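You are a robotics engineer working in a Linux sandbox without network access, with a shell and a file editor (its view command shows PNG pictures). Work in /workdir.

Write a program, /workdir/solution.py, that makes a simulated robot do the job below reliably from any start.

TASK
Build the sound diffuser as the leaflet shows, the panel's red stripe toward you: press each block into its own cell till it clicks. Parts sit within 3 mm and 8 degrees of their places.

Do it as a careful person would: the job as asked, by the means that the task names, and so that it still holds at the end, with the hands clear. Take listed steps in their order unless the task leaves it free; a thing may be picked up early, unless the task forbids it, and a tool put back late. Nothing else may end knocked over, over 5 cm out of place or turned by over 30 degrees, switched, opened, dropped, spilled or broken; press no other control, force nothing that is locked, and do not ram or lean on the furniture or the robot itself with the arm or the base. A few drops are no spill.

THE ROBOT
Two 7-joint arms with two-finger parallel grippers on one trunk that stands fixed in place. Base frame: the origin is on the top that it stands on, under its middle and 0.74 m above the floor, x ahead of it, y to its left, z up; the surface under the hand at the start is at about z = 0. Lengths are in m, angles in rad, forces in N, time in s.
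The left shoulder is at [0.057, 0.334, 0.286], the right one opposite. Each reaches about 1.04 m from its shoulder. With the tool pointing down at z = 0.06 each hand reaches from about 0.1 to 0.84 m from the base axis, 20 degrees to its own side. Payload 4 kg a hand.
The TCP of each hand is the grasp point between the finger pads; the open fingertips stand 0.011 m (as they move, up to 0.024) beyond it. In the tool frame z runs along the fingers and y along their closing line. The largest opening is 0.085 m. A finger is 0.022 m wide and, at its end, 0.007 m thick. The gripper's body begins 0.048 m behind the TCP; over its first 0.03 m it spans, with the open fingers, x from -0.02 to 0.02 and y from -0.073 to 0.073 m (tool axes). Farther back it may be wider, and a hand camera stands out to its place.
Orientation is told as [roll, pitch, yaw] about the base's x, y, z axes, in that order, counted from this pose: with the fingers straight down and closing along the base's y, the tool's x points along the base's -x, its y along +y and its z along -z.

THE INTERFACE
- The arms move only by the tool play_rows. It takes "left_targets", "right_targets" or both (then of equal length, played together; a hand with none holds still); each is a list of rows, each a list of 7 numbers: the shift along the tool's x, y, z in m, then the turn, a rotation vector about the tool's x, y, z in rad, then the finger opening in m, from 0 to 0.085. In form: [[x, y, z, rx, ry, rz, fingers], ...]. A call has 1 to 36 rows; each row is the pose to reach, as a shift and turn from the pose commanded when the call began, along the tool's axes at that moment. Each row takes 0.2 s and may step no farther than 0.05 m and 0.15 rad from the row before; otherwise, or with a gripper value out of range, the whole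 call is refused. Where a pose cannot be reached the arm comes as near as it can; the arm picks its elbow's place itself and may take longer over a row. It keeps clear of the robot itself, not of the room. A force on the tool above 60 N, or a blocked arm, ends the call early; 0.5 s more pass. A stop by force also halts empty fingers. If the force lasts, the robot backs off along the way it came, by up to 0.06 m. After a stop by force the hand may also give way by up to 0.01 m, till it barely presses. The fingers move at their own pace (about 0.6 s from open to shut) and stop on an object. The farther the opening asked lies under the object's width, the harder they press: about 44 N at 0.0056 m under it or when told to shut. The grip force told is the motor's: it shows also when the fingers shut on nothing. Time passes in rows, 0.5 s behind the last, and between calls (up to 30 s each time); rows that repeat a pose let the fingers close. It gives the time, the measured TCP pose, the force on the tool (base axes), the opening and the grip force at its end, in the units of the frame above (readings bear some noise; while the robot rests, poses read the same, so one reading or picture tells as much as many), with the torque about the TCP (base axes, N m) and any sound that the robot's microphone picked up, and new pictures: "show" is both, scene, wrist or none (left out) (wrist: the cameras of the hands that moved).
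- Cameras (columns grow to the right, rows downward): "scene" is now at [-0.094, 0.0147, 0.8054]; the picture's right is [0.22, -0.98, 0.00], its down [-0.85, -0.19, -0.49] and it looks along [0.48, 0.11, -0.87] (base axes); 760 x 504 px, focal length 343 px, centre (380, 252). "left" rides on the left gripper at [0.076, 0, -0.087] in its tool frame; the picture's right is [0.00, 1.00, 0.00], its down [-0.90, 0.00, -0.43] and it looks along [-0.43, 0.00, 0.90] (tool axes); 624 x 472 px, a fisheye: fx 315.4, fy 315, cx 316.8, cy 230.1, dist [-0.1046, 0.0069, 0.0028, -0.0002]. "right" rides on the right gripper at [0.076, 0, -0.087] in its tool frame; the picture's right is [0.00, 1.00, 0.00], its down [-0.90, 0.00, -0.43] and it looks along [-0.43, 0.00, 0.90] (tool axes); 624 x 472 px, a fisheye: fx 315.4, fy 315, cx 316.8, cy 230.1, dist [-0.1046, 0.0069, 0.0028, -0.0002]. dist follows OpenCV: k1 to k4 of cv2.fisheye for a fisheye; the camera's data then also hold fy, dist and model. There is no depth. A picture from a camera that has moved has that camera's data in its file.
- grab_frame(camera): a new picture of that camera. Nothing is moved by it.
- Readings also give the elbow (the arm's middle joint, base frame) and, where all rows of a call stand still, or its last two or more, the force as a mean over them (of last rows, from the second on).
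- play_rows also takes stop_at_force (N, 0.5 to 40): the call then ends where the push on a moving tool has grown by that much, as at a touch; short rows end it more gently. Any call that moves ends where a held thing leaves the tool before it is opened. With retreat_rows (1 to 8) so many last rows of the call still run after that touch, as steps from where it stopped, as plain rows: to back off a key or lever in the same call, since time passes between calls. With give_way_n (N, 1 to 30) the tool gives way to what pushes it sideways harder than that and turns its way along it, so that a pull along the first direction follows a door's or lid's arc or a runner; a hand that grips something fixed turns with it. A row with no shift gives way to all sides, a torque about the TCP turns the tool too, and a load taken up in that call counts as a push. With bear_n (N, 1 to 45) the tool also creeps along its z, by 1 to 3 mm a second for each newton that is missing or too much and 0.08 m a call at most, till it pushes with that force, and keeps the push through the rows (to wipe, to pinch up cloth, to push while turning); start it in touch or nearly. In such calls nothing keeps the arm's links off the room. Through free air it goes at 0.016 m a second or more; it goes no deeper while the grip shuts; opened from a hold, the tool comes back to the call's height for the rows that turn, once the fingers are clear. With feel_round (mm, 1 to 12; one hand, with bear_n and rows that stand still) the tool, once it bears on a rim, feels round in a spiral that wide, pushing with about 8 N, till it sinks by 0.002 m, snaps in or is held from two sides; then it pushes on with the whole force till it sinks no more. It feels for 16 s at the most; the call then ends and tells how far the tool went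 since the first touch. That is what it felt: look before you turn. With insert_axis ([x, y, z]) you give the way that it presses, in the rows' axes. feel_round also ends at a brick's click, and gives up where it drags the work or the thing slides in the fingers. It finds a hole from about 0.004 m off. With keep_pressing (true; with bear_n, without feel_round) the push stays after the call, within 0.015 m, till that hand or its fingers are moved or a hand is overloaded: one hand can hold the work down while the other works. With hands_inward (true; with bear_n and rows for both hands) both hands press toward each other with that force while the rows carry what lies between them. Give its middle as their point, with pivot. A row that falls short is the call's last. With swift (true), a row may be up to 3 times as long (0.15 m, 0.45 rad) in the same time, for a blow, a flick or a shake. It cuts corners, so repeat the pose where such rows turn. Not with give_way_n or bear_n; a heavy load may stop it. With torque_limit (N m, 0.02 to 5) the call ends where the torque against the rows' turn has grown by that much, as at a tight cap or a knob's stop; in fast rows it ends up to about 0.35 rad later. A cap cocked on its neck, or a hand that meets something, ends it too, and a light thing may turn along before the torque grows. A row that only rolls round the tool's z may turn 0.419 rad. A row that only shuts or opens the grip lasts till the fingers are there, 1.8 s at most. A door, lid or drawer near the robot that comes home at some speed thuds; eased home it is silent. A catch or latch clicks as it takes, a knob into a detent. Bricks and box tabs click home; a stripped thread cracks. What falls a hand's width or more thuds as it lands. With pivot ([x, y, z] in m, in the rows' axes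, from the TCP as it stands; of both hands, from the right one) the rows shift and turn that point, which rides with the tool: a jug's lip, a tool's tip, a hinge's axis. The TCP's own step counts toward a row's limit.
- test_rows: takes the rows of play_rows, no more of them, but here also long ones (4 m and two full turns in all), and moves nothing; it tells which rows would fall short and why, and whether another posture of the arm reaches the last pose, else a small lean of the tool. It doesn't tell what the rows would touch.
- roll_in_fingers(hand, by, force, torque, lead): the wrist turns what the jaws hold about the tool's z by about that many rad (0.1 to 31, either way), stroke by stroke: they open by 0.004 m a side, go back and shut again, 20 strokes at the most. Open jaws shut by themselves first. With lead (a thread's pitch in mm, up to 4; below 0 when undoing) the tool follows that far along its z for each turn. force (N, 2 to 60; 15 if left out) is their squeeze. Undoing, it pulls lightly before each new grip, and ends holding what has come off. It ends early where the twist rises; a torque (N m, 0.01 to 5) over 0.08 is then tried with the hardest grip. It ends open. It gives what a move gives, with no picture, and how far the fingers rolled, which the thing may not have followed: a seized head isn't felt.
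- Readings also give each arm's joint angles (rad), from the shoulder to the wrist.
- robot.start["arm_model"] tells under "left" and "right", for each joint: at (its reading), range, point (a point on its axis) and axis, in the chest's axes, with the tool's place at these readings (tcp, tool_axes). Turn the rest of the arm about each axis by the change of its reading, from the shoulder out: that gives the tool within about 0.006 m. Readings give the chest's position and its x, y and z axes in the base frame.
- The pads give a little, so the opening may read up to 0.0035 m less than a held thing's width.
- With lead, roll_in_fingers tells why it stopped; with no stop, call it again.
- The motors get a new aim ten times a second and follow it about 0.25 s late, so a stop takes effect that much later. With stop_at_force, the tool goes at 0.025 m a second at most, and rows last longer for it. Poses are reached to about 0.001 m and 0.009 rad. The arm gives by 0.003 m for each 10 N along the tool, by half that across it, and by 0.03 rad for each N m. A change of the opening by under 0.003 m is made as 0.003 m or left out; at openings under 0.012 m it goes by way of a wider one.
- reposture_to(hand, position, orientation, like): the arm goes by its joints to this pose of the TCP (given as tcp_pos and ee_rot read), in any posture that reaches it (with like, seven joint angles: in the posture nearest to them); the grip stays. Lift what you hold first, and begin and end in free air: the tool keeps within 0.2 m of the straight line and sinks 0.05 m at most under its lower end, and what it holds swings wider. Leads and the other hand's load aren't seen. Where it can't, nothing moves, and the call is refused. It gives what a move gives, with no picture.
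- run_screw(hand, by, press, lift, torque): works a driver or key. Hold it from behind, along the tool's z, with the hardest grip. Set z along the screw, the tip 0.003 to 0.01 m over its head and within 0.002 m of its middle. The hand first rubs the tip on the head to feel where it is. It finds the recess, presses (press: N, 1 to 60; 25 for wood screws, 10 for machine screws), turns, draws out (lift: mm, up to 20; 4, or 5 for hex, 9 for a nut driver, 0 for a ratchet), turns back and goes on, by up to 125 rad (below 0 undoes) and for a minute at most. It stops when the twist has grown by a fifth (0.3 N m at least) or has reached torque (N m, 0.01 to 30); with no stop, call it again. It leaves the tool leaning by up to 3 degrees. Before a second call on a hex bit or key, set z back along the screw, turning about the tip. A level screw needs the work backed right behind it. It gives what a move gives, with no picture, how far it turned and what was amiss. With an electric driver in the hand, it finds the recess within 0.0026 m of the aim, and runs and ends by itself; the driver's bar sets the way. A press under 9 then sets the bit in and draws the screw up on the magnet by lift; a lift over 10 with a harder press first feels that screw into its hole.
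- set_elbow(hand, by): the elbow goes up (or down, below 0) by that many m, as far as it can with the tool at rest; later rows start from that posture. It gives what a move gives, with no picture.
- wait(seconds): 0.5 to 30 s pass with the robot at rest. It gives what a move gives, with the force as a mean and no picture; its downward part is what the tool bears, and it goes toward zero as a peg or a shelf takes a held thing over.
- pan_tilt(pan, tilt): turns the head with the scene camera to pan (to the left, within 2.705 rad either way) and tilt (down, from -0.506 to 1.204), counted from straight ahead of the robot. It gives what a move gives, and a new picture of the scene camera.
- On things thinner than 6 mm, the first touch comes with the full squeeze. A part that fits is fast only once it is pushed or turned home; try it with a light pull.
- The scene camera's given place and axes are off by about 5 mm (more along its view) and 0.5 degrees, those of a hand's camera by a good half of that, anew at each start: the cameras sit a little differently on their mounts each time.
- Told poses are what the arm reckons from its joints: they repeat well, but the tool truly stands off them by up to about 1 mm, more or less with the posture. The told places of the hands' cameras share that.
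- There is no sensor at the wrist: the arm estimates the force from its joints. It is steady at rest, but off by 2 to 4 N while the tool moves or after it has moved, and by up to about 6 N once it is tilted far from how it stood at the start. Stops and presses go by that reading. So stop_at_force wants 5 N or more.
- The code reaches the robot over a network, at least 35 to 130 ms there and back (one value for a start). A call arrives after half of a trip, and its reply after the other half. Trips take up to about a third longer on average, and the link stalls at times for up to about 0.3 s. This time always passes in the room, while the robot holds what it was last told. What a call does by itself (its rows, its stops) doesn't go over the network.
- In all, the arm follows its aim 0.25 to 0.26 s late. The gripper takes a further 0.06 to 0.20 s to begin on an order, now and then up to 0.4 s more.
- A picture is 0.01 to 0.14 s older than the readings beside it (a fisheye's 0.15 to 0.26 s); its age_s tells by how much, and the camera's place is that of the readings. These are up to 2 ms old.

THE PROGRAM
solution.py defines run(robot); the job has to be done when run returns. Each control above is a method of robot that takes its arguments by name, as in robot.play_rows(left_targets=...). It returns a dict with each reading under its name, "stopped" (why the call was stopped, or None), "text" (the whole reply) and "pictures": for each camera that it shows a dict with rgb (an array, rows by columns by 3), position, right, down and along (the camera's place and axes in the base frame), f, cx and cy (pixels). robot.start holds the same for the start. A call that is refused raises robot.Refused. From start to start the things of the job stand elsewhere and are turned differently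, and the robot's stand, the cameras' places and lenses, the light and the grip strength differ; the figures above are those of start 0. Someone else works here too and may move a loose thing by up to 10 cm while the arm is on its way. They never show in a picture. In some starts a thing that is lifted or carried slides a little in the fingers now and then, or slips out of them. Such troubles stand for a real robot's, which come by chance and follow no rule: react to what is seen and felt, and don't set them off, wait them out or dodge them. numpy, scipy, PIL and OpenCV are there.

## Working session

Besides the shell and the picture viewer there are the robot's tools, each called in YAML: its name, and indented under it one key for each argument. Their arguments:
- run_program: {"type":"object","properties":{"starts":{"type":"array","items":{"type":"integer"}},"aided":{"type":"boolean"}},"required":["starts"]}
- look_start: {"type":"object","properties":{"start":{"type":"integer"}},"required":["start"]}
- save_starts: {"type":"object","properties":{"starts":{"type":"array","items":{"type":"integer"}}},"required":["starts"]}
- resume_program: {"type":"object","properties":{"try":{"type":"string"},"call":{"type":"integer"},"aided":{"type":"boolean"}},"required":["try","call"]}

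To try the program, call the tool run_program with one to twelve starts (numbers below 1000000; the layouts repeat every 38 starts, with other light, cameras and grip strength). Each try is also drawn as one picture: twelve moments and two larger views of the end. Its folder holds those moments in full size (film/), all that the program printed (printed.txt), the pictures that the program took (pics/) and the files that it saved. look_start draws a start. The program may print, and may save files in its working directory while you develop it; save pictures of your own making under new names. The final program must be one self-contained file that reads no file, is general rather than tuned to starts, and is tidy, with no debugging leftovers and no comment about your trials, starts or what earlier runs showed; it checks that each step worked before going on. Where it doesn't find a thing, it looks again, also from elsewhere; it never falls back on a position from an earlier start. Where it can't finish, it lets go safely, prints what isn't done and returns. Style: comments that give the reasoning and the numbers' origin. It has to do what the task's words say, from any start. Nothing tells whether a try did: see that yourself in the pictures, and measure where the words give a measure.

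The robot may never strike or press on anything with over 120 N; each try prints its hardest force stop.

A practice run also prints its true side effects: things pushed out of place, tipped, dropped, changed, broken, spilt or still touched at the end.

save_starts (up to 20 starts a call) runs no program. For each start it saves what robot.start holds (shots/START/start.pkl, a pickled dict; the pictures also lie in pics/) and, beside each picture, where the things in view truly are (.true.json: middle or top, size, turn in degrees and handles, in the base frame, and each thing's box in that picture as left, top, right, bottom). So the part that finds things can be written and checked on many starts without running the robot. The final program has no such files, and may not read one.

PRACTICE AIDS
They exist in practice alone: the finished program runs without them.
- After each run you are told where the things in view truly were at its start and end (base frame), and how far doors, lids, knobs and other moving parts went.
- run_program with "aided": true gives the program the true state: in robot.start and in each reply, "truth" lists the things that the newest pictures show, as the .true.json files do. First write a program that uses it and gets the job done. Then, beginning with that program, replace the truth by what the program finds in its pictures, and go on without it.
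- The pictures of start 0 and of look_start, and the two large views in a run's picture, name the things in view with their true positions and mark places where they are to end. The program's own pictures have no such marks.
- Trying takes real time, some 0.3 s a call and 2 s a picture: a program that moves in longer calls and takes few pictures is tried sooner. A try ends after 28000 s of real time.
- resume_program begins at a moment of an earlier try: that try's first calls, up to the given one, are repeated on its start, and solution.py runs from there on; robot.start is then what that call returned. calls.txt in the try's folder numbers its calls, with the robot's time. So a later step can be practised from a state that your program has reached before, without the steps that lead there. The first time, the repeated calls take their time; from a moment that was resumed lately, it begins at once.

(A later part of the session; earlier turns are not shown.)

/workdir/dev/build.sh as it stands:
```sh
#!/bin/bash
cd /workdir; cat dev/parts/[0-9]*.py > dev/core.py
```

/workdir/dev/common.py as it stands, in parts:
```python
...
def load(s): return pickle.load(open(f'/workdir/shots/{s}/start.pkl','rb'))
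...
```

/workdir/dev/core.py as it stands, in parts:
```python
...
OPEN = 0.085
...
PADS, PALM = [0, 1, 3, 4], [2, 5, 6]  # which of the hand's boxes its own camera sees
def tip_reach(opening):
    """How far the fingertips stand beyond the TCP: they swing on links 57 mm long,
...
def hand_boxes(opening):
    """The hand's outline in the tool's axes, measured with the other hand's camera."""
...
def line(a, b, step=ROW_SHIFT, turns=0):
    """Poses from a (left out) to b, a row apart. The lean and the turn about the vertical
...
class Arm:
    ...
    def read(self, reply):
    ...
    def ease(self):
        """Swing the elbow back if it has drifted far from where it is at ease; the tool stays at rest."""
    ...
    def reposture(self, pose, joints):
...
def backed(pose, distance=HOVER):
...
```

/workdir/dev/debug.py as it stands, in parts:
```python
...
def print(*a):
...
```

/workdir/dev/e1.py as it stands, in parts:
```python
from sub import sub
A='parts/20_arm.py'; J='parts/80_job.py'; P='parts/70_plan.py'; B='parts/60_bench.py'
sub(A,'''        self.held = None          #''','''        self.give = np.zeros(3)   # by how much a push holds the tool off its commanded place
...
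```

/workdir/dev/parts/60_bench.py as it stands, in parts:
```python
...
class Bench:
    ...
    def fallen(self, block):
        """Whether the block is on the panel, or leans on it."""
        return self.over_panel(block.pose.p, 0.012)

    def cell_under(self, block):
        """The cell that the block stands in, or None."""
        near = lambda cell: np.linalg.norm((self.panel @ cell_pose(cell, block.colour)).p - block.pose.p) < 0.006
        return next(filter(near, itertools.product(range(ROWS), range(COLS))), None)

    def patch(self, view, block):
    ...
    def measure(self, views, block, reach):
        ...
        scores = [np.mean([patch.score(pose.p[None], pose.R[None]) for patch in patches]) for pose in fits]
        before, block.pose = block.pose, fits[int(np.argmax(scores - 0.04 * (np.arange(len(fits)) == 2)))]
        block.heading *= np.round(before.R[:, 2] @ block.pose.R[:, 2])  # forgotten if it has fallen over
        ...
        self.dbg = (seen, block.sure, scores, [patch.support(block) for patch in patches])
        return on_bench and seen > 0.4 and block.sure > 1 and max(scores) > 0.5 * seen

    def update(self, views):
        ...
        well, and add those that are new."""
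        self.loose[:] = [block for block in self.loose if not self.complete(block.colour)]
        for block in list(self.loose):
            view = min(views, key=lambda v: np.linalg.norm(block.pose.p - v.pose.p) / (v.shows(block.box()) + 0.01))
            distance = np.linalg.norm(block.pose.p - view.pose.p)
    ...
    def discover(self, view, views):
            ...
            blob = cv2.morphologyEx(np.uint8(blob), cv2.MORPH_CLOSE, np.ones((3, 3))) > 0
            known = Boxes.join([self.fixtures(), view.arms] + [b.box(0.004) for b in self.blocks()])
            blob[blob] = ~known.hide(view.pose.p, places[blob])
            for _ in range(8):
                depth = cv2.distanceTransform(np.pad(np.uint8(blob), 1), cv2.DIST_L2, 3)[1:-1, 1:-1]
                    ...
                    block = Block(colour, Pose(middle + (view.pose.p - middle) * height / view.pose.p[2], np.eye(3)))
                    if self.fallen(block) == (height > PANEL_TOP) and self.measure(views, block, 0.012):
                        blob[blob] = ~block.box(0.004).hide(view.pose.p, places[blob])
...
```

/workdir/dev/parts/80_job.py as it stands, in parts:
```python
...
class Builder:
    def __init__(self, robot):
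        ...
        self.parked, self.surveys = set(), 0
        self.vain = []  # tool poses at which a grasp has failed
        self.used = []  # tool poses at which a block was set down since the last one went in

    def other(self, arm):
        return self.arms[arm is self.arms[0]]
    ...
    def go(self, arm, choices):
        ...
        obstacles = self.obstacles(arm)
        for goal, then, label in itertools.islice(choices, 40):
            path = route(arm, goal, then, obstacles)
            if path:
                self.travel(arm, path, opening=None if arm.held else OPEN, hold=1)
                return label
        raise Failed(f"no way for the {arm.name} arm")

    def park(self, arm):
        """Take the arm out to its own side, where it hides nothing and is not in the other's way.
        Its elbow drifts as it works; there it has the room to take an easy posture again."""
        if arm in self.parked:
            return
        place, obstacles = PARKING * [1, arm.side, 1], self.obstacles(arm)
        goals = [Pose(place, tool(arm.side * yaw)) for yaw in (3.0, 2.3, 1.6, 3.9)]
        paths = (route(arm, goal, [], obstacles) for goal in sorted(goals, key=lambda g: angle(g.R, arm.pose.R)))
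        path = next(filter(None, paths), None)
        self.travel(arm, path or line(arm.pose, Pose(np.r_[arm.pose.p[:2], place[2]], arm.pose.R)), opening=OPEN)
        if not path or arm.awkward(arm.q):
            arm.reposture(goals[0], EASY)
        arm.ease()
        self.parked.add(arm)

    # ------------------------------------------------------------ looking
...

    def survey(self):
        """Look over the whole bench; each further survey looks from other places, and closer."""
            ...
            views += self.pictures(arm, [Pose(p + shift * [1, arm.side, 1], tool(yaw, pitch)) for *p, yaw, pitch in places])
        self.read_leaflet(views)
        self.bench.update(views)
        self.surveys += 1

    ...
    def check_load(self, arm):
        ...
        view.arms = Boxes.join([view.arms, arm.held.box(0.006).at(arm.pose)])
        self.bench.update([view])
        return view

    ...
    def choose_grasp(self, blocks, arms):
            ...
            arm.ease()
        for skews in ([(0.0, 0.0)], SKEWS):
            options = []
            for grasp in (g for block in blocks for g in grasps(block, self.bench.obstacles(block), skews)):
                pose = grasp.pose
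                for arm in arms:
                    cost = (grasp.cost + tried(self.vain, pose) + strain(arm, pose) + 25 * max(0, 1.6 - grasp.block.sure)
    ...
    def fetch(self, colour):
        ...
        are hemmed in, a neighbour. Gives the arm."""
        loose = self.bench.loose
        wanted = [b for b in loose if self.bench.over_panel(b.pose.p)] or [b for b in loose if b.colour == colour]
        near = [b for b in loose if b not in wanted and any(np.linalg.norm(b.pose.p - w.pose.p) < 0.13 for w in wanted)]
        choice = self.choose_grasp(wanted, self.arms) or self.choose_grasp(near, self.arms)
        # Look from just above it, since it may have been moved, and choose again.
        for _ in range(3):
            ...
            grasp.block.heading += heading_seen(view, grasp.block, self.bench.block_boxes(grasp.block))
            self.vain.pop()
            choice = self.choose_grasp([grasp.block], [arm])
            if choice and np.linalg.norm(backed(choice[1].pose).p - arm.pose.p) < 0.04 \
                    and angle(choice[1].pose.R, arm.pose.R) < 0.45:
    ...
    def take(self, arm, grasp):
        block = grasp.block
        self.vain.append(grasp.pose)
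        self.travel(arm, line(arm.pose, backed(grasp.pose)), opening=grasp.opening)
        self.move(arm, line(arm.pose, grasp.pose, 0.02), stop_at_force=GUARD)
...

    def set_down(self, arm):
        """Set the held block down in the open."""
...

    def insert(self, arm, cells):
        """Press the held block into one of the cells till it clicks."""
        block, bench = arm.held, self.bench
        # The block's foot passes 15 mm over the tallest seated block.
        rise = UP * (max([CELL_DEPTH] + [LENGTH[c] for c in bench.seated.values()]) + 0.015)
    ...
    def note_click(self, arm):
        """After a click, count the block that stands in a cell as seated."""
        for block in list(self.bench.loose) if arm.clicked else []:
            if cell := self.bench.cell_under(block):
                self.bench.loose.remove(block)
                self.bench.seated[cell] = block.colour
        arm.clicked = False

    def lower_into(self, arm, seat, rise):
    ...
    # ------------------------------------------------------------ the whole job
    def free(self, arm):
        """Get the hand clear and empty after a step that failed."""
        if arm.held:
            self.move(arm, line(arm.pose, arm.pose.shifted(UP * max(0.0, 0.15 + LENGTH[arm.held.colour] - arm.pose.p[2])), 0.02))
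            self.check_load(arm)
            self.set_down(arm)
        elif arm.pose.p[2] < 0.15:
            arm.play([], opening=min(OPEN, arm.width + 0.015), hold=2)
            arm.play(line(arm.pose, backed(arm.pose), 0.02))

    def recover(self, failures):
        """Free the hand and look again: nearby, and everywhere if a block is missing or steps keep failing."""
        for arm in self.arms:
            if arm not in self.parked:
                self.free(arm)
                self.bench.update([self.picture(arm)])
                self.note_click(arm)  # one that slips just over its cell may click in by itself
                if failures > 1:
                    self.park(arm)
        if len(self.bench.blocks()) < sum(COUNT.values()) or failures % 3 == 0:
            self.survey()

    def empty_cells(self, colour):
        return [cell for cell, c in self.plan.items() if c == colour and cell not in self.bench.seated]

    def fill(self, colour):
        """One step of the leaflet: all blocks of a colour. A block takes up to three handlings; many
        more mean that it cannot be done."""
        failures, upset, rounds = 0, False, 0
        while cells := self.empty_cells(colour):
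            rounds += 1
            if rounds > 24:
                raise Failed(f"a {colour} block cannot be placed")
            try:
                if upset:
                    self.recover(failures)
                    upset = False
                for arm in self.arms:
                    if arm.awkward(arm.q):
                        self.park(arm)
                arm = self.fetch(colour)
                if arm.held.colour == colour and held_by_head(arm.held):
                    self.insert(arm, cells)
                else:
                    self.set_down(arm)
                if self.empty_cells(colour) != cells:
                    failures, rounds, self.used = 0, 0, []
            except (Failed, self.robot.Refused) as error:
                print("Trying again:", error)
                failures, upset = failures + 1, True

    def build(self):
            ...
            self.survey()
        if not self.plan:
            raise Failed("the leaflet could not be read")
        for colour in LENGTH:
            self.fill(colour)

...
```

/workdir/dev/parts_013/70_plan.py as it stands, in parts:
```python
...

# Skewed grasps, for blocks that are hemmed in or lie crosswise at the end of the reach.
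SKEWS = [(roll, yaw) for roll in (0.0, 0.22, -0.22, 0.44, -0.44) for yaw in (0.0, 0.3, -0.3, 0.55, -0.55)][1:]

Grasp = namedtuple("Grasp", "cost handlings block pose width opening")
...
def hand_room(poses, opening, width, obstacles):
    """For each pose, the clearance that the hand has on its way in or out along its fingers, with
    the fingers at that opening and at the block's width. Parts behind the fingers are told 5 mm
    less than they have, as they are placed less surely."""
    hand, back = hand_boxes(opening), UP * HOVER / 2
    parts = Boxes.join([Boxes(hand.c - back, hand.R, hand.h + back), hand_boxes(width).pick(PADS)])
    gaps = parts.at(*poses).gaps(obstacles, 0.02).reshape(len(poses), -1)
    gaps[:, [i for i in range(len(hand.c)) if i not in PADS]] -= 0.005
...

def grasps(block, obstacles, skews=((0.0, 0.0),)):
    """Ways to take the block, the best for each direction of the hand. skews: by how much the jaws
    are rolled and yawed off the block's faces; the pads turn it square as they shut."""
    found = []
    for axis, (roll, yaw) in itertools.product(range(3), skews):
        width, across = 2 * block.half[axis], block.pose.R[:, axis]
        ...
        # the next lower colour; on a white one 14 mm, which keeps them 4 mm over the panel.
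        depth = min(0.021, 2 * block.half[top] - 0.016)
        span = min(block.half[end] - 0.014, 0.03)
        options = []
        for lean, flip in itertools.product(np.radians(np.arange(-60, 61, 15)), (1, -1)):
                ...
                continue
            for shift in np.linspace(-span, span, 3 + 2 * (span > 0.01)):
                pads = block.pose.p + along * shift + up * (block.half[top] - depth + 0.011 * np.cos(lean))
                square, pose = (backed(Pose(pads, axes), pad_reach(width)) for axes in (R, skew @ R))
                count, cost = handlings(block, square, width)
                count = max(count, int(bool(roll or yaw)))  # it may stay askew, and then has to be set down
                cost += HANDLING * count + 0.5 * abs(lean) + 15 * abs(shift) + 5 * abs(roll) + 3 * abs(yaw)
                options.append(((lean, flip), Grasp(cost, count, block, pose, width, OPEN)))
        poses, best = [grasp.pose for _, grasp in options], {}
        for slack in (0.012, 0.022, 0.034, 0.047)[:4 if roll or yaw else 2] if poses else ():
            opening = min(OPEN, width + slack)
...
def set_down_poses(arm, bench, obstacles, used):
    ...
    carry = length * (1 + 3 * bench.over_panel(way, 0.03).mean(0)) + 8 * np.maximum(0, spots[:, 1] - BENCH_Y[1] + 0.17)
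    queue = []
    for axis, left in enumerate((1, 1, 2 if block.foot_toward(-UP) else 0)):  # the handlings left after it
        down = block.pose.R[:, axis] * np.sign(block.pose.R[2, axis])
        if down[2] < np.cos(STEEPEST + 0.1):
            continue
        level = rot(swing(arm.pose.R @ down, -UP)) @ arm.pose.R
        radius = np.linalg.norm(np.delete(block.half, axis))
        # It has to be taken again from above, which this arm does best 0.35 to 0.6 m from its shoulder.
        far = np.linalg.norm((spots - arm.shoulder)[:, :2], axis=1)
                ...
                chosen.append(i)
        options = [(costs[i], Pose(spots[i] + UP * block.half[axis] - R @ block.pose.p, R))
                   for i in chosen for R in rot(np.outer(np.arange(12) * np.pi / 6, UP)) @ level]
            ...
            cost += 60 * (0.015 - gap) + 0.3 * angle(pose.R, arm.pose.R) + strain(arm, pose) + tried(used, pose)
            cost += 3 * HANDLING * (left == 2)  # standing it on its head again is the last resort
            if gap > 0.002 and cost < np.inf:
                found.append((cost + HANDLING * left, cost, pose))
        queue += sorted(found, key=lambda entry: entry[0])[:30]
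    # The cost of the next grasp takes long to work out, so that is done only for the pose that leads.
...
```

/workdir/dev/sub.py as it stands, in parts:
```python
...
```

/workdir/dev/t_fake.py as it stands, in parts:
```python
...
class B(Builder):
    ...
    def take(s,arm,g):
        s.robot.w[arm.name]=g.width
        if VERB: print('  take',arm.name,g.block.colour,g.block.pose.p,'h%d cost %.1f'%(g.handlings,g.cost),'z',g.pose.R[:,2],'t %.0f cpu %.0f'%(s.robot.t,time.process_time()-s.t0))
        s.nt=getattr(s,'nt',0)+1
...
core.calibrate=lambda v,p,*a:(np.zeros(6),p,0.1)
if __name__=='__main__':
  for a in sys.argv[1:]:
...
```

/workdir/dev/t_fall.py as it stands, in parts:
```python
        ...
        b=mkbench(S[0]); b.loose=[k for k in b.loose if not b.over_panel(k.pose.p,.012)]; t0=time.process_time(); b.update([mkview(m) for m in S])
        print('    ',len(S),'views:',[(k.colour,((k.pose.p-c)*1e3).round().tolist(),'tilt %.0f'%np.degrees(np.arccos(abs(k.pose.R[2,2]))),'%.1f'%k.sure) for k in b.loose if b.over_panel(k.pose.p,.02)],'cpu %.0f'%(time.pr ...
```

View /workdir/dev/v.jpg

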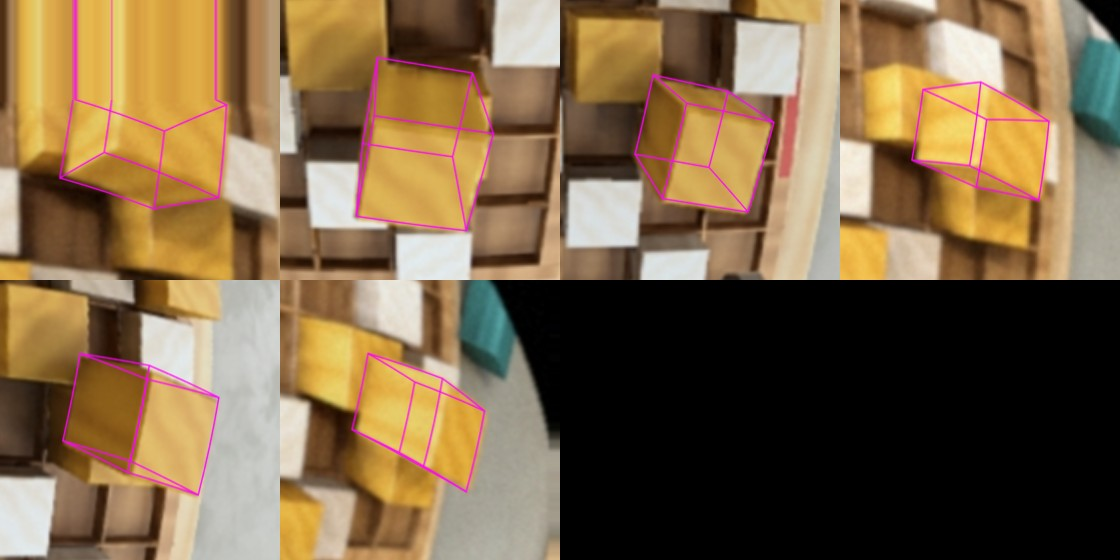

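```bash
cd /workdir/dev; python - <<'E'
from sub import sub
f='parts/60_bench.py'
sub(f,'''            known = Boxes.join([self.fixtures(), view.arms] + [b.box(0.004) for b in self.blocks()])
            blob[blob] = ~known.hide(view.pose.p, places[blob])
''','''            # Glare makes any block look white; the other colours may show in front of another block.
            known = [b.box(0.004 if b in self.loose else 0.002) for b in self.blocks() if colour in (b.colour, "white")]
            blob[blob] = ~Boxes.join([self.fixtures(), view.arms] + known).hide(view.pose.p, places[blob])
''')
sub(f,'''        return on_bench and seen > 0.4 and''','''        return on_bench and seen > (0.25 if fallen else 0.4) and''')
sub(f,"scores - 0.04 * (np","scores - 0.07 * (np")
f='parts/70_plan.py'
sub(f,'''# Skewed grasps, for blocks that are hemmed in or lie crosswise at the end of the reach.
SKEWS = [(roll, yaw) for roll in (0.0, 0.22, -0.22, 0.44, -0.44) for yaw in (0.0, 0.3, -0.3, 0.55, -0.55)][1:]
''','''# By how much the jaws may be rolled and yawed off a block's faces; they turn it square as they shut.
SKEWS = [(roll, yaw) for roll in (0.0, 0.22, -0.22, 0.44, -0.44) for yaw in (0.0, 0.3, -0.3, 0.55, -0.55)]
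''')
sub(f,'''    the fingers at that opening and at the block's width. Parts''','''    the fingers at that opening and shutting to the block's width. Parts''')
sub(f,'''    parts = Boxes.join([Boxes(hand.c - back, hand.R, hand.h + back), hand_boxes(width).pick(PADS)])
''','''    shutting = [hand_boxes(w).pick(PADS) for w in (width, (width + opening) / 2)]
    parts = Boxes.join([Boxes(hand.c - back, hand.R, hand.h + back)] + shutting)
''')
sub(f,'''def grasps(block, obstacles, skews=((0.0, 0.0),)):
    """Ways to take the block, the best for each direction of the hand. skews: by how much the jaws
    are rolled and yawed off the block's faces; the pads turn it square as they shut."""
    found = []
    for axis, (roll, yaw) in itertools.product(range(3), skews):''','''def grasps(block, obstacles, makeshift=False):
    """Ways to take the block, the best for each direction of the hand. makeshift: also askew, shallow
    or by the very end, for one that is hemmed in or lies crosswise at the end of the reach."""
    found = []
    for axis, (roll, yaw) in itertools.product(range(3), SKEWS if makeshift else SKEWS[:1]):''')
sub(f,'''        depth = min(0.021, 2 * block.half[top] - 0.016)
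        span = min(block.half[end] - 0.014, 0.03)
''','''        deep = min(0.021, 2 * block.half[top] - 0.016)
        span = block.half[end] - 0.003 if makeshift else np.clip(block.half[end] - 0.014, 0.009, 0.03)
''')
sub(f,'''            for shift in np.linspace(-span, span, 3 + 2 * (span > 0.01)):
''','''            for shift, depth in itertools.product(np.linspace(-span, span, 5), (deep, 0.011)[:1 + makeshift]):
''')
sub(f,'''                count = max(count, int(bool(roll or yaw)))  # it may stay askew, and then has to be set down
                cost += HANDLING * count + 0.5 * abs(lean) + 15 * abs(shift) + 5 * abs(roll) + 3 * abs(yaw)
''','''                count = max(count, makeshift)  # it may stay askew, and then has to be set down
                cost += (HANDLING * count + 0.5 * abs(lean) + 15 * abs(shift) + 100 * (deep - depth)
                         + 5 * abs(roll) + 3 * abs(yaw))
''')
sub(f,"[:4 if roll or yaw else 2]","[:4 if makeshift else 2]")
sub(f,'''    queue = []
    for axis, left in enumerate((1, 1, 2 if block.foot_toward(-UP) else 0)):  # the handlings left after it
        down = block.pose.R[:, axis] * np.sign(block.pose.R[2, axis])
        if down[2] < np.cos(STEEPEST + 0.1):
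            continue
        level = rot(swing(arm.pose.R @ down, -UP)) @ arm.pose.R
        radius = np.linalg.norm(np.delete(block.half, axis))
''','''    carry += 3 * np.maximum(0, -arm.side * spots[:, 1] - 0.08)  # an arm works best on its own side
    # Which way in the tool's axes may come down, and the handlings left after that. The last resort
    # is to let it down as it hangs, till it or the fingertips touch.
    ways = list(zip((block.pose.R * np.sign(block.pose.R[2])).T, (1, 1, 2 if block.foot_toward(-UP) else 0))) + [(UP, 3)]
    queue, corners = [], block.box().corners()[0]
    for down, left in ways:
        if down[2] < np.cos(STEEPEST + 0.1):
            continue
        level = rot(swing(arm.pose.R @ down, -UP)) @ arm.pose.R
        height = max((corners @ down).max(), tip_reach(arm.width) + 0.004 if left == 3 else 0) - block.pose.p @ down
        radius = np.linalg.norm(np.cross(corners - block.pose.p, down), axis=1).max()
''')
sub(f,"spots[i] + UP * block.half[axis] - R @ block.pose.p","spots[i] + UP * height - R @ block.pose.p")
sub(f,"cost += 3 * HANDLING * (left == 2)  # standing it on its head again is the last resort","cost += 3 * HANDLING * max(0, left - 1)  # these may lead no further")
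sub(f,"[0])[:30]","[0])[:25]")

f='parts/80_job.py'
sub(f,"for goal, then, label in itertools.islice(choices, 40):","for goal, then, label in choices:")
sub(f,'''        self.travel(arm, path or line(arm.pose, Pose(np.r_[arm.pose.p[:2], place[2]], arm.pose.R)), opening=OPEN)
        if not path or arm.awkward(arm.q):
            arm.reposture(goals[0], EASY)
        arm.ease()
        self.parked.add(arm)
''','''        if path:
            self.travel(arm, path, opening=OPEN)
        if not path or arm.awkward(arm.q):
            self.untwist(arm, goals[0])
        arm.ease()
        self.parked.add(arm)

    def untwist(self, arm, goal):
        """Go to a goal high over the bench by a change of posture. That swings the arm wide, so
        the hand first rises and goes as near to the goal as it can."""
        high = Pose(np.r_[arm.pose.p[:2], goal.p[2]], arm.pose.R)
        self.move(arm, line(arm.pose, high) + line(high, Pose(goal.p, high.R)))
        arm.reposture(goal, EASY)
''')
sub(f,'''    def survey(self):''','''    def look_round_panel(self):
        """Slanting views from four sides, which tell how a block lies that has fallen on the panel."""
        arm = min(self.arms, key=lambda a: a in self.parked)
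        return self.pictures(arm, [Pose(self.bench.panel.p + rot(UP * yaw) @ [-0.085, 0, 0.25], tool(yaw, -0.35))
                                   for yaw in arm.side * np.array([0.3, 1.5, 2.7, 4.4])])

    def survey(self):''')
sub(f,'''        for skews in ([(0.0, 0.0)], SKEWS):
            options = []
            for grasp in (g for block in blocks for g in grasps(block, self.bench.obstacles(block), skews)):
                pose = grasp.pose
''','''        for makeshift in (False, True):
            options = []
            for grasp in (g for block in blocks for g in grasps(block, self.bench.obstacles(block), makeshift)):
                pose = grasp.pose
''')
E
./build.sh; cat > t_rest.py <<'E'
"""random rests on a partly built panel: is there a grasp?"""
from t_fake import *
def rest(b,colour,rng):
    half=half_size(colour); px=.001; H=np.zeros((600,600),np.float32); corner=b.panel.p[:2]-.3
    xy=b.panel.inv().apply(grid(corner[0]+np.arange(600)*px,corner[1]+np.arange(600)*px,0.))[...,:2]
    wall=np.abs((xy/PITCH+np.array([COLS,ROWS])/2+.5)%1-.5).min(-1)*PITCH<.002; out=(np.abs(xy)-PANEL_HALF).max(-1)
    H[:]=np.where(out>0,BOARD_TOP,np.where(wall|(out>-RIM),PANEL_TOP,CELL_FLOOR))
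    for c in b.block_boxes().corners(): fill_hull(H,(c[:,:2]-corner)/px,float(c[:,2].max()))
    g=[np.linspace(-h,h,int(2*h/.003)+1) for h in half]; P=np.stack(np.meshgrid(*g),-1).reshape(-1,3); P=P[(np.abs(P)>half-1e-6).any(1)]
    def z(xy,R):
        q=P@R.T; return (cv2.remap(H,np.float32((q[:,:2]+xy-corner)/px)[None],None,cv2.INTER_NEAREST)[0]-q[:,2]).max()
    xy=(b.panel@Pose(np.r_[rng.uniform(-1,1,2)*PANEL_HALF,0],np.eye(3))).p[:2]; R=rot(UP*rng.uniform(0,7))@rot(np.r_[rng.normal(0,.7,2),0]); h=z(xy,R)
    for i in range(1500):
        d=rng.normal(0,.0015,2); R2=rot(rng.normal(0,.04,3))@R; h2=z(xy+d,R2)
        if h2<h-.25*np.linalg.norm(d): xy,R,h=xy+d,R2,h2
    return Block(colour,Pose(np.r_[xy,h],R))
if __name__=='__main__':
  rng=np.random.default_rng(int(sys.argv[1])); R=Fake(common.load(0)); B0=B(R); R.B=B0
  for a in B0.arms[::-1]: B0.park(a)
  B0.surveys=1; bad=[]
  for colour in LENGTH:
    res=[]
    for n in range(int(sys.argv[2])):
        b=B0.bench=Bench(Pose(*L[0][0])); b.sheet=Pose(*L[0][1]); k=list(LENGTH).index(colour)
        cells=[c for c in PLAN if PLAN[c]==colour]; rng.shuffle(cells)
        b.seated={c:v for c,v in PLAN.items() if list(LENGTH).index(v)<k or c in cells[:rng.integers(len(cells))]}
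        blk=rest(b,colour,rng); b.loose=[blk]; t0=time.process_time()
        ch=B0.choose_grasp([blk],B0.arms); mk=ch and not any(g.pose.p.tolist()==ch[1].pose.p.tolist() for g in grasps(blk,b.obstacles(blk)))
        res.append('-' if not ch else 'm' if mk else 'o' if b.fallen(blk) else '.')
        if not ch: bad.append((dict(b.seated),colour,tuple(blk.pose))); print('   none',colour,b.panel.inv().apply(blk.pose.p),'tilt %.0f'%np.degrees(np.arccos(abs(blk.pose.R[2,2]))),len(grasps(blk,b.obstacles(blk),True)),'cpu %.0f'%(time.process_time()-t0))
    print(colour,''.join(res),flush=True)
  pickle.dump(bad,open('bad%s.pkl'%sys.argv[1],'wb'))
E
(timeout 570 python t_rest.py 0 30 > f0.log 2>&1 & timeout 570 python t_rest.py 1 30 > f1.log 2>&1; wait); cat f0.log f1.log
```

```text
white omm.oooooooo.oo.oooooo.ooooo..
yellow oooo.ooo.o.oooooooooooooooo.o.
teal oo.ooooo.oooooooommmommo..o.mm
   none brown [ 0.145 -0.037  0.036] tilt 90 0 cpu 4
brown mo..mo.om.o.o.omoo..ommoom.oo-
white ooooooooooooooo.oomooooooooooo
yellow o.oo.ooooooo.ooo.oo.oooommoooo
teal moomoomm.omomoo.oo.ommmoooo.om
brown .o.ooommoo..mooomom.om.oooomo.
```

```bash
cd /workdir/dev; python - <<'E'
from sub import sub
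f='parts/60_bench.py'
sub(f,'''        """Whether the block is on the panel, or leans on it."""
        return self.over_panel(block.pose.p, 0.012)
''','''        """Whether the block is on the panel, or leans over it."""
        return self.over_panel(block.pose.p, 0.012) or self.over_panel(block.box().corners(), -0.002).any()
''')
sub(f,'''                    if self.fallen(block) == (height > PANEL_TOP) and self''','''                    if self.over_panel(block.pose.p, 0.012) == (height > PANEL_TOP) and self''')
sub(f,'''    def cell_under(self, block):
        """The cell that the block stands in, or None."""
        near = lambda cell: np.linalg.norm((self.panel @ cell_pose(cell, block.colour)).p - block.pose.p) < 0.006
        return next(filter(near, itertools.product(range(ROWS), range(COLS))), None)
''','''    def stands_in(self, block, cell):
        return np.linalg.norm((self.panel @ cell_pose(cell, block.colour)).p - block.pose.p) < 0.006
''')
f='parts/80_job.py'
sub(f,'''        self.vain = []  # tool poses at which a grasp has failed
        self.used = []  # tool poses at which a block was set down since the last one went in
''','''        self.vain = []    # tool poses at which a grasp has failed
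        self.used = []    # tool poses at which a block was set down since the last one went in
        self.around = []  # views of the panel, if nothing has been touched since they were taken
''')
sub(f,'''    def look_round_panel(self):
        """Slanting views from four sides, which tell how a block lies that has fallen on the panel."""
        arm = min(self.arms, key=lambda a: a in self.parked)
        return self.pictures(arm, [Pose(self.bench.panel.p + rot(UP * yaw) @ [-0.085, 0, 0.25], tool(yaw, -0.35))
                                   for yaw in arm.side * np.array([0.3, 1.5, 2.7, 4.4])])
''','''    def look_round_panel(self):
        """Slanting views from four sides tell how a block lies that has fallen on the panel."""
        arm = min(self.arms, key=lambda a: a in self.parked)
        self.around = self.pictures(arm, [Pose(self.bench.panel.p + rot(UP * yaw) @ [-0.085, 0, 0.25], tool(yaw, -0.35))
                                          for yaw in arm.side * np.array([0.3, 1.5, 2.7, 4.4])])
        self.bench.update(self.around)
''')
sub(f,'''        self.read_leaflet(views)
        self.bench.update(views)
''','''        if not self.plan:
            self.read_leaflet(views)
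        self.bench.update(self.around + views)
''')
sub(f,'''                pose = grasp.pose
                for arm in arms:
                    cost = (grasp.cost + tried(self.vain, pose) + strain''','''                pose, vain = grasp.pose, tried(self.vain, grasp.pose)
                for arm in arms if makeshift or vain < 4 else ():
                    cost = (grasp.cost + vain + strain''')
sub(f,'''        loose = self.bench.loose
        wanted = [b for b in loose if self.bench.over_panel(b.pose.p)] or [b for b in loose if b.colour == colour]
''','''        loose = self.bench.loose
        if any(map(self.bench.fallen, loose)) and not self.around:
            self.look_round_panel()
        wanted = list(filter(self.bench.fallen, loose)) or [b for b in loose if b.colour == colour]
''')
sub(f,'''            self.bench.update([view])
            if grasp.block not in loose:''','''            self.bench.update([view] + (self.around if self.bench.fallen(grasp.block) else []))
            if grasp.block not in loose:''')
sub(f,'''        block = grasp.block
        self.vain.append(grasp.pose)
''','''        block, self.around = grasp.block, []
        self.bench.loose.remove(block)  # if this fails, it was not as it seemed and has to be found anew
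        self.vain.append(grasp.pose)
''')
sub(f,'''        self.vain.pop()
        self.bench.loose.remove(block)
''','''        self.vain.pop()
''')
a=open(f).read()
i,j=a.index('    def set_down(self'),a.index('    def insert(self')
a=a[:i]+'''    def put_down(self, arm, depth):
        """Lower the held block, by depth at the most, till it touches, and let go."""
        self.move(arm, line(arm.pose, arm.pose.shifted(-UP * depth), 0.0025), stop_at_force=GUARD - 2)
        self.bench.loose.append(Block(arm.held.colour, arm.pose @ arm.held.pose, arm.held.heading))
        self.used.append(arm.pose)
        self.let_go(arm, OPEN, -arm.pose.R[:, 2] * HOVER)

    def set_down(self, arm):
        """Set the held block down in the open. It may have slid on the way, or the place may have
        been taken; if the pictures keep disagreeing, the touch has to do."""
        for look in (True, True, True, False):
            poses = set_down_poses(arm, self.bench, self.obstacles(arm), self.used)
            pose = self.go(arm, ((p.shifted(UP * LIFT), [p, backed(p)], p) for p in poses))
            if look:
                target, upside_down = pose @ arm.held.pose, arm.held.foot_toward(-UP)
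                self.check_load(arm)
                pose = target @ arm.held.pose.inv()
                if (hand_room([pose], OPEN, arm.width, self.obstacles(arm))[0] > 0 and angle(pose.R, arm.pose.R) < 0.3
                        and arm.held.foot_toward(-UP) == upside_down
                        and arm.held.box(0.01).at(pose).gaps(self.bench.block_boxes())[0] > 0):
                    break
        self.travel(arm, line(arm.pose, pose.shifted(UP * 0.025), 0.025), hold=1)
        self.put_down(arm, 0.05)

'''+a[j:]
open(f,'w').write(a)
sub(f,'''        block, bench = arm.held, self.bench
''','''        block, bench, arm.clicked = arm.held, self.bench, False
''')
sub(f,'''        """After a click, count the block that stands in a cell as seated."""
        for block in list(self.bench.loose) if arm.clicked else []:
            if cell := self.bench.cell_under(block):
                self.bench.loose.remove(block)
                self.bench.seated[cell] = block.colour
        arm.clicked = False
''','''        """After a click, count the block that stands in a cell of its own as seated."""
        for block in list(self.bench.loose) if arm.clicked else []:
            for cell in self.empty_cells(block.colour):
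                if self.bench.stands_in(block, cell):
                    self.bench.loose.remove(block)
                    self.bench.seated[cell] = block.colour
        arm.clicked = False
''')
a=open(f).read()
i,j=a.index('    def free(self'),a.index('    def empty_cells(self')
a=a[:i]+'''    def free(self, arm):
        """Get the hand clear and empty after a step that failed."""
        if arm.held:
            rise = max(0.0, 0.15 + LENGTH[arm.held.colour] - arm.pose.p[2])
            self.move(arm, line(arm.pose, arm.pose.shifted(UP * rise), 0.02))
            self.check_load(arm)
            try:
                self.set_down(arm)
            except Failed:
                if arm.held:  # no better place can be reached
                    self.put_down(arm, arm.pose.p[2])
        elif arm.pose.p[2] < 0.2:
            arm.play([], opening=min(OPEN, arm.width + 0.015), hold=2)
            arm.play(line(arm.pose, backed(arm.pose), 0.02))

    def recover(self, failures):
        """Free the hand and look again: nearby; then, if a block is missing or steps keep failing,
        round the panel and everywhere."""
        bench, self.around = self.bench, []
        for arm in self.arms:
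            if arm not in self.parked:
                self.free(arm)
                bench.update([self.picture(arm)])
                if failures > 1:
                    self.park(arm)
        puzzled = lambda: len(bench.blocks()) < sum(COUNT.values()) or failures % 3 == 0
        if puzzled() or any(map(bench.fallen, bench.loose)):
            self.look_round_panel()
        for arm in self.arms:
            self.note_click(arm)  # a block that slips just over its cell may click in by itself
        if puzzled():
            self.survey()

'''+a[j:]
open(f,'w').write(a)
sub(f,'''        failures, upset, rounds = 0, False, 0
        while cells := self.empty_cells(colour):
            rounds += 1
            if rounds > 24:
                raise Failed(f"a {colour} block cannot be placed")
            try:
                if upset:
                    self.recover(failures)
                    upset = False
                for arm in self.arms:
                    if arm.awkward(arm.q):
                        self.park(arm)
                arm = self.fetch(colour)
                if arm.held.colour == colour and held_by_head(arm.held):
                    self.insert(arm, cells)
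                else:
                    self.set_down(arm)
                if self.empty_cells(colour) != cells:
                    failures, rounds, self.used = 0, 0, []
            except (Failed, self.robot.Refused) as error:
                print("Trying again:", error)
                failures, upset = failures + 1, True
''','''        failures, upset, rounds = 0, False, 0
        while (cells := self.empty_cells(colour)) or upset:
            rounds += 1
            if rounds > 40:
                raise Failed(f"a {colour} block cannot be placed")
            try:
                if upset:
                    self.recover(failures)
                else:
                    self.handle_one(colour, cells)
                upset = False
            except (Failed, self.robot.Refused) as error:
                print("Trying again:", error)
                failures, upset = failures + 1, True
            if self.empty_cells(colour) != cells:
                failures, rounds, self.used = int(upset), 0, []
''')
sub(f,'''    def fill(self''','''    def handle_one(self, colour, cells):
        """Take a block, and press it in or else set it down where it can be taken better."""
        for arm in self.arms:
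            if arm.awkward(arm.q):
                self.park(arm)
        arm = self.fetch(colour)
        if arm.held.colour == colour and held_by_head(arm.held):
            self.insert(arm, cells)
        else:
            self.set_down(arm)

    def fill(self''')
sub('parts/60_bench.py','''        self.loose[:] = [block for block in self.loose if not self.complete(block.colour)]
        for block in list(self.loose):
''','''        self.loose[:] = [block for block in self.loose if not self.complete(block.colour)]
        for block in list(self.loose) if views else []:
''')
E
./build.sh; grep -n "def update" -A 22 parts/60_bench.py | head -30
```

```text
93:    def update(self, views):
94-        """Forget the blocks that these views show to be gone, measure anew those that they show
95-        well, and add those that are new."""
96-        self.loose[:] = [block for block in self.loose if not self.complete(block.colour)]
97-        for block in list(self.loose) if views else []:
98-            view = min(views, key=lambda v: np.linalg.norm(block.pose.p - v.pose.p) / (v.shows(block.box()) + 0.01))
99-            distance = np.linalg.norm(block.pose.p - view.pose.p)
100-            if distance > 0.42 or view.shows(block.box()) < 0.7:
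101-                continue
102-            seen, sure = self.patch(view, block).support(block)
103-            if seen > 0.7 and (sure < 1 or distance / seen < max(0.26, block.seen_from)):
104-                if not self.measure(views, block, 0.004):
105-                    self.loose.remove(block)
106-        found = [block for view in views for block in self.discover(view, views)]
107-        for block in found:  # once more, now that its neighbours are known
108-            if not self.measure(views, block, 0.004):
109-                self.loose.remove(block)
110-
111-    def discover(self, view, views):
112-        """Add the blocks that explain patches of colour not yet accounted for; gives the new ones."""
113-        pixel, new = 0.002, []
114-        xs, ys = (np.arange(max(low, c - 0.36), min(high, c + 0.36), pixel)
115-                  for (low, high), c in zip((BENCH_X, BENCH_Y), view.pose.p))
```

```bash
cd /workdir/dev; ls; wc -l parts/*.py; cat build.sh mk.sh
```

```text
bad0.pkl
bad1.pkl
build.sh
col.py
common.py
core.py
dbgio.py
debug.py
e1.py
f0.log
f1.log
fall.pkl
held.pkl
kin_test.py
layouts.pkl
layouts38.pkl
lg.sh
mini.py
mk.sh
mklay.log
mklay.py
mklay38.py
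o0.jpg
o19.jpg
parts
parts_013
sheet.py
sheet0.jpg
sheet12.jpg
sheet18.jpg
sheet2.py
sheet24.jpg
sheet30.jpg
sheet36.jpg
sheet6.jpg
sub.py
t1.py
t_cal.py
t_dbg.py
t_f.py
t_f18.py
t_fake.py
t_fall.py
t_fit.py
t_glare.py
t_head.py
t_held.py
t_held2.py
t_held3.py
t_leaf.py
t_load.py
t_look.py
t_loop.py
t_meas.py
t_noway.py
t_pan.py
t_panel.py
t_phantom.py
t_prof.py
t_replay.py
t_rest.py
t_s2.py
t_s3.py
t_s4.py
t_scale.py
t_survey.py
v.jpg
v.png
v2.jpg
view.py
  163 parts/10_geom.py
  173 parts/20_arm.py
  247 parts/30_view.py
  247 parts/40_blocks.py
   76 parts/50_leaflet.py
  142 parts/60_bench.py
  243 parts/70_plan.py
  430 parts/80_job.py
 1721 total
#!/bin/bash
cd /workdir; cat dev/parts/[0-9]*.py > dev/core.py
#!/bin/bash
# usage: mk.sh [STOP_SEATED [STOP_T [RESUME]]]  -> debug solution.py
cd /workdir; dev/build.sh; (cat dev/core.py dev/debug.py; echo; echo "STOP_SEATED, STOP_T, DROP, RESUME = ${1:-99}, ${2:-3000}, ${3:-0}, ${4:-None}") > solution.py; python -c "import solution"
```

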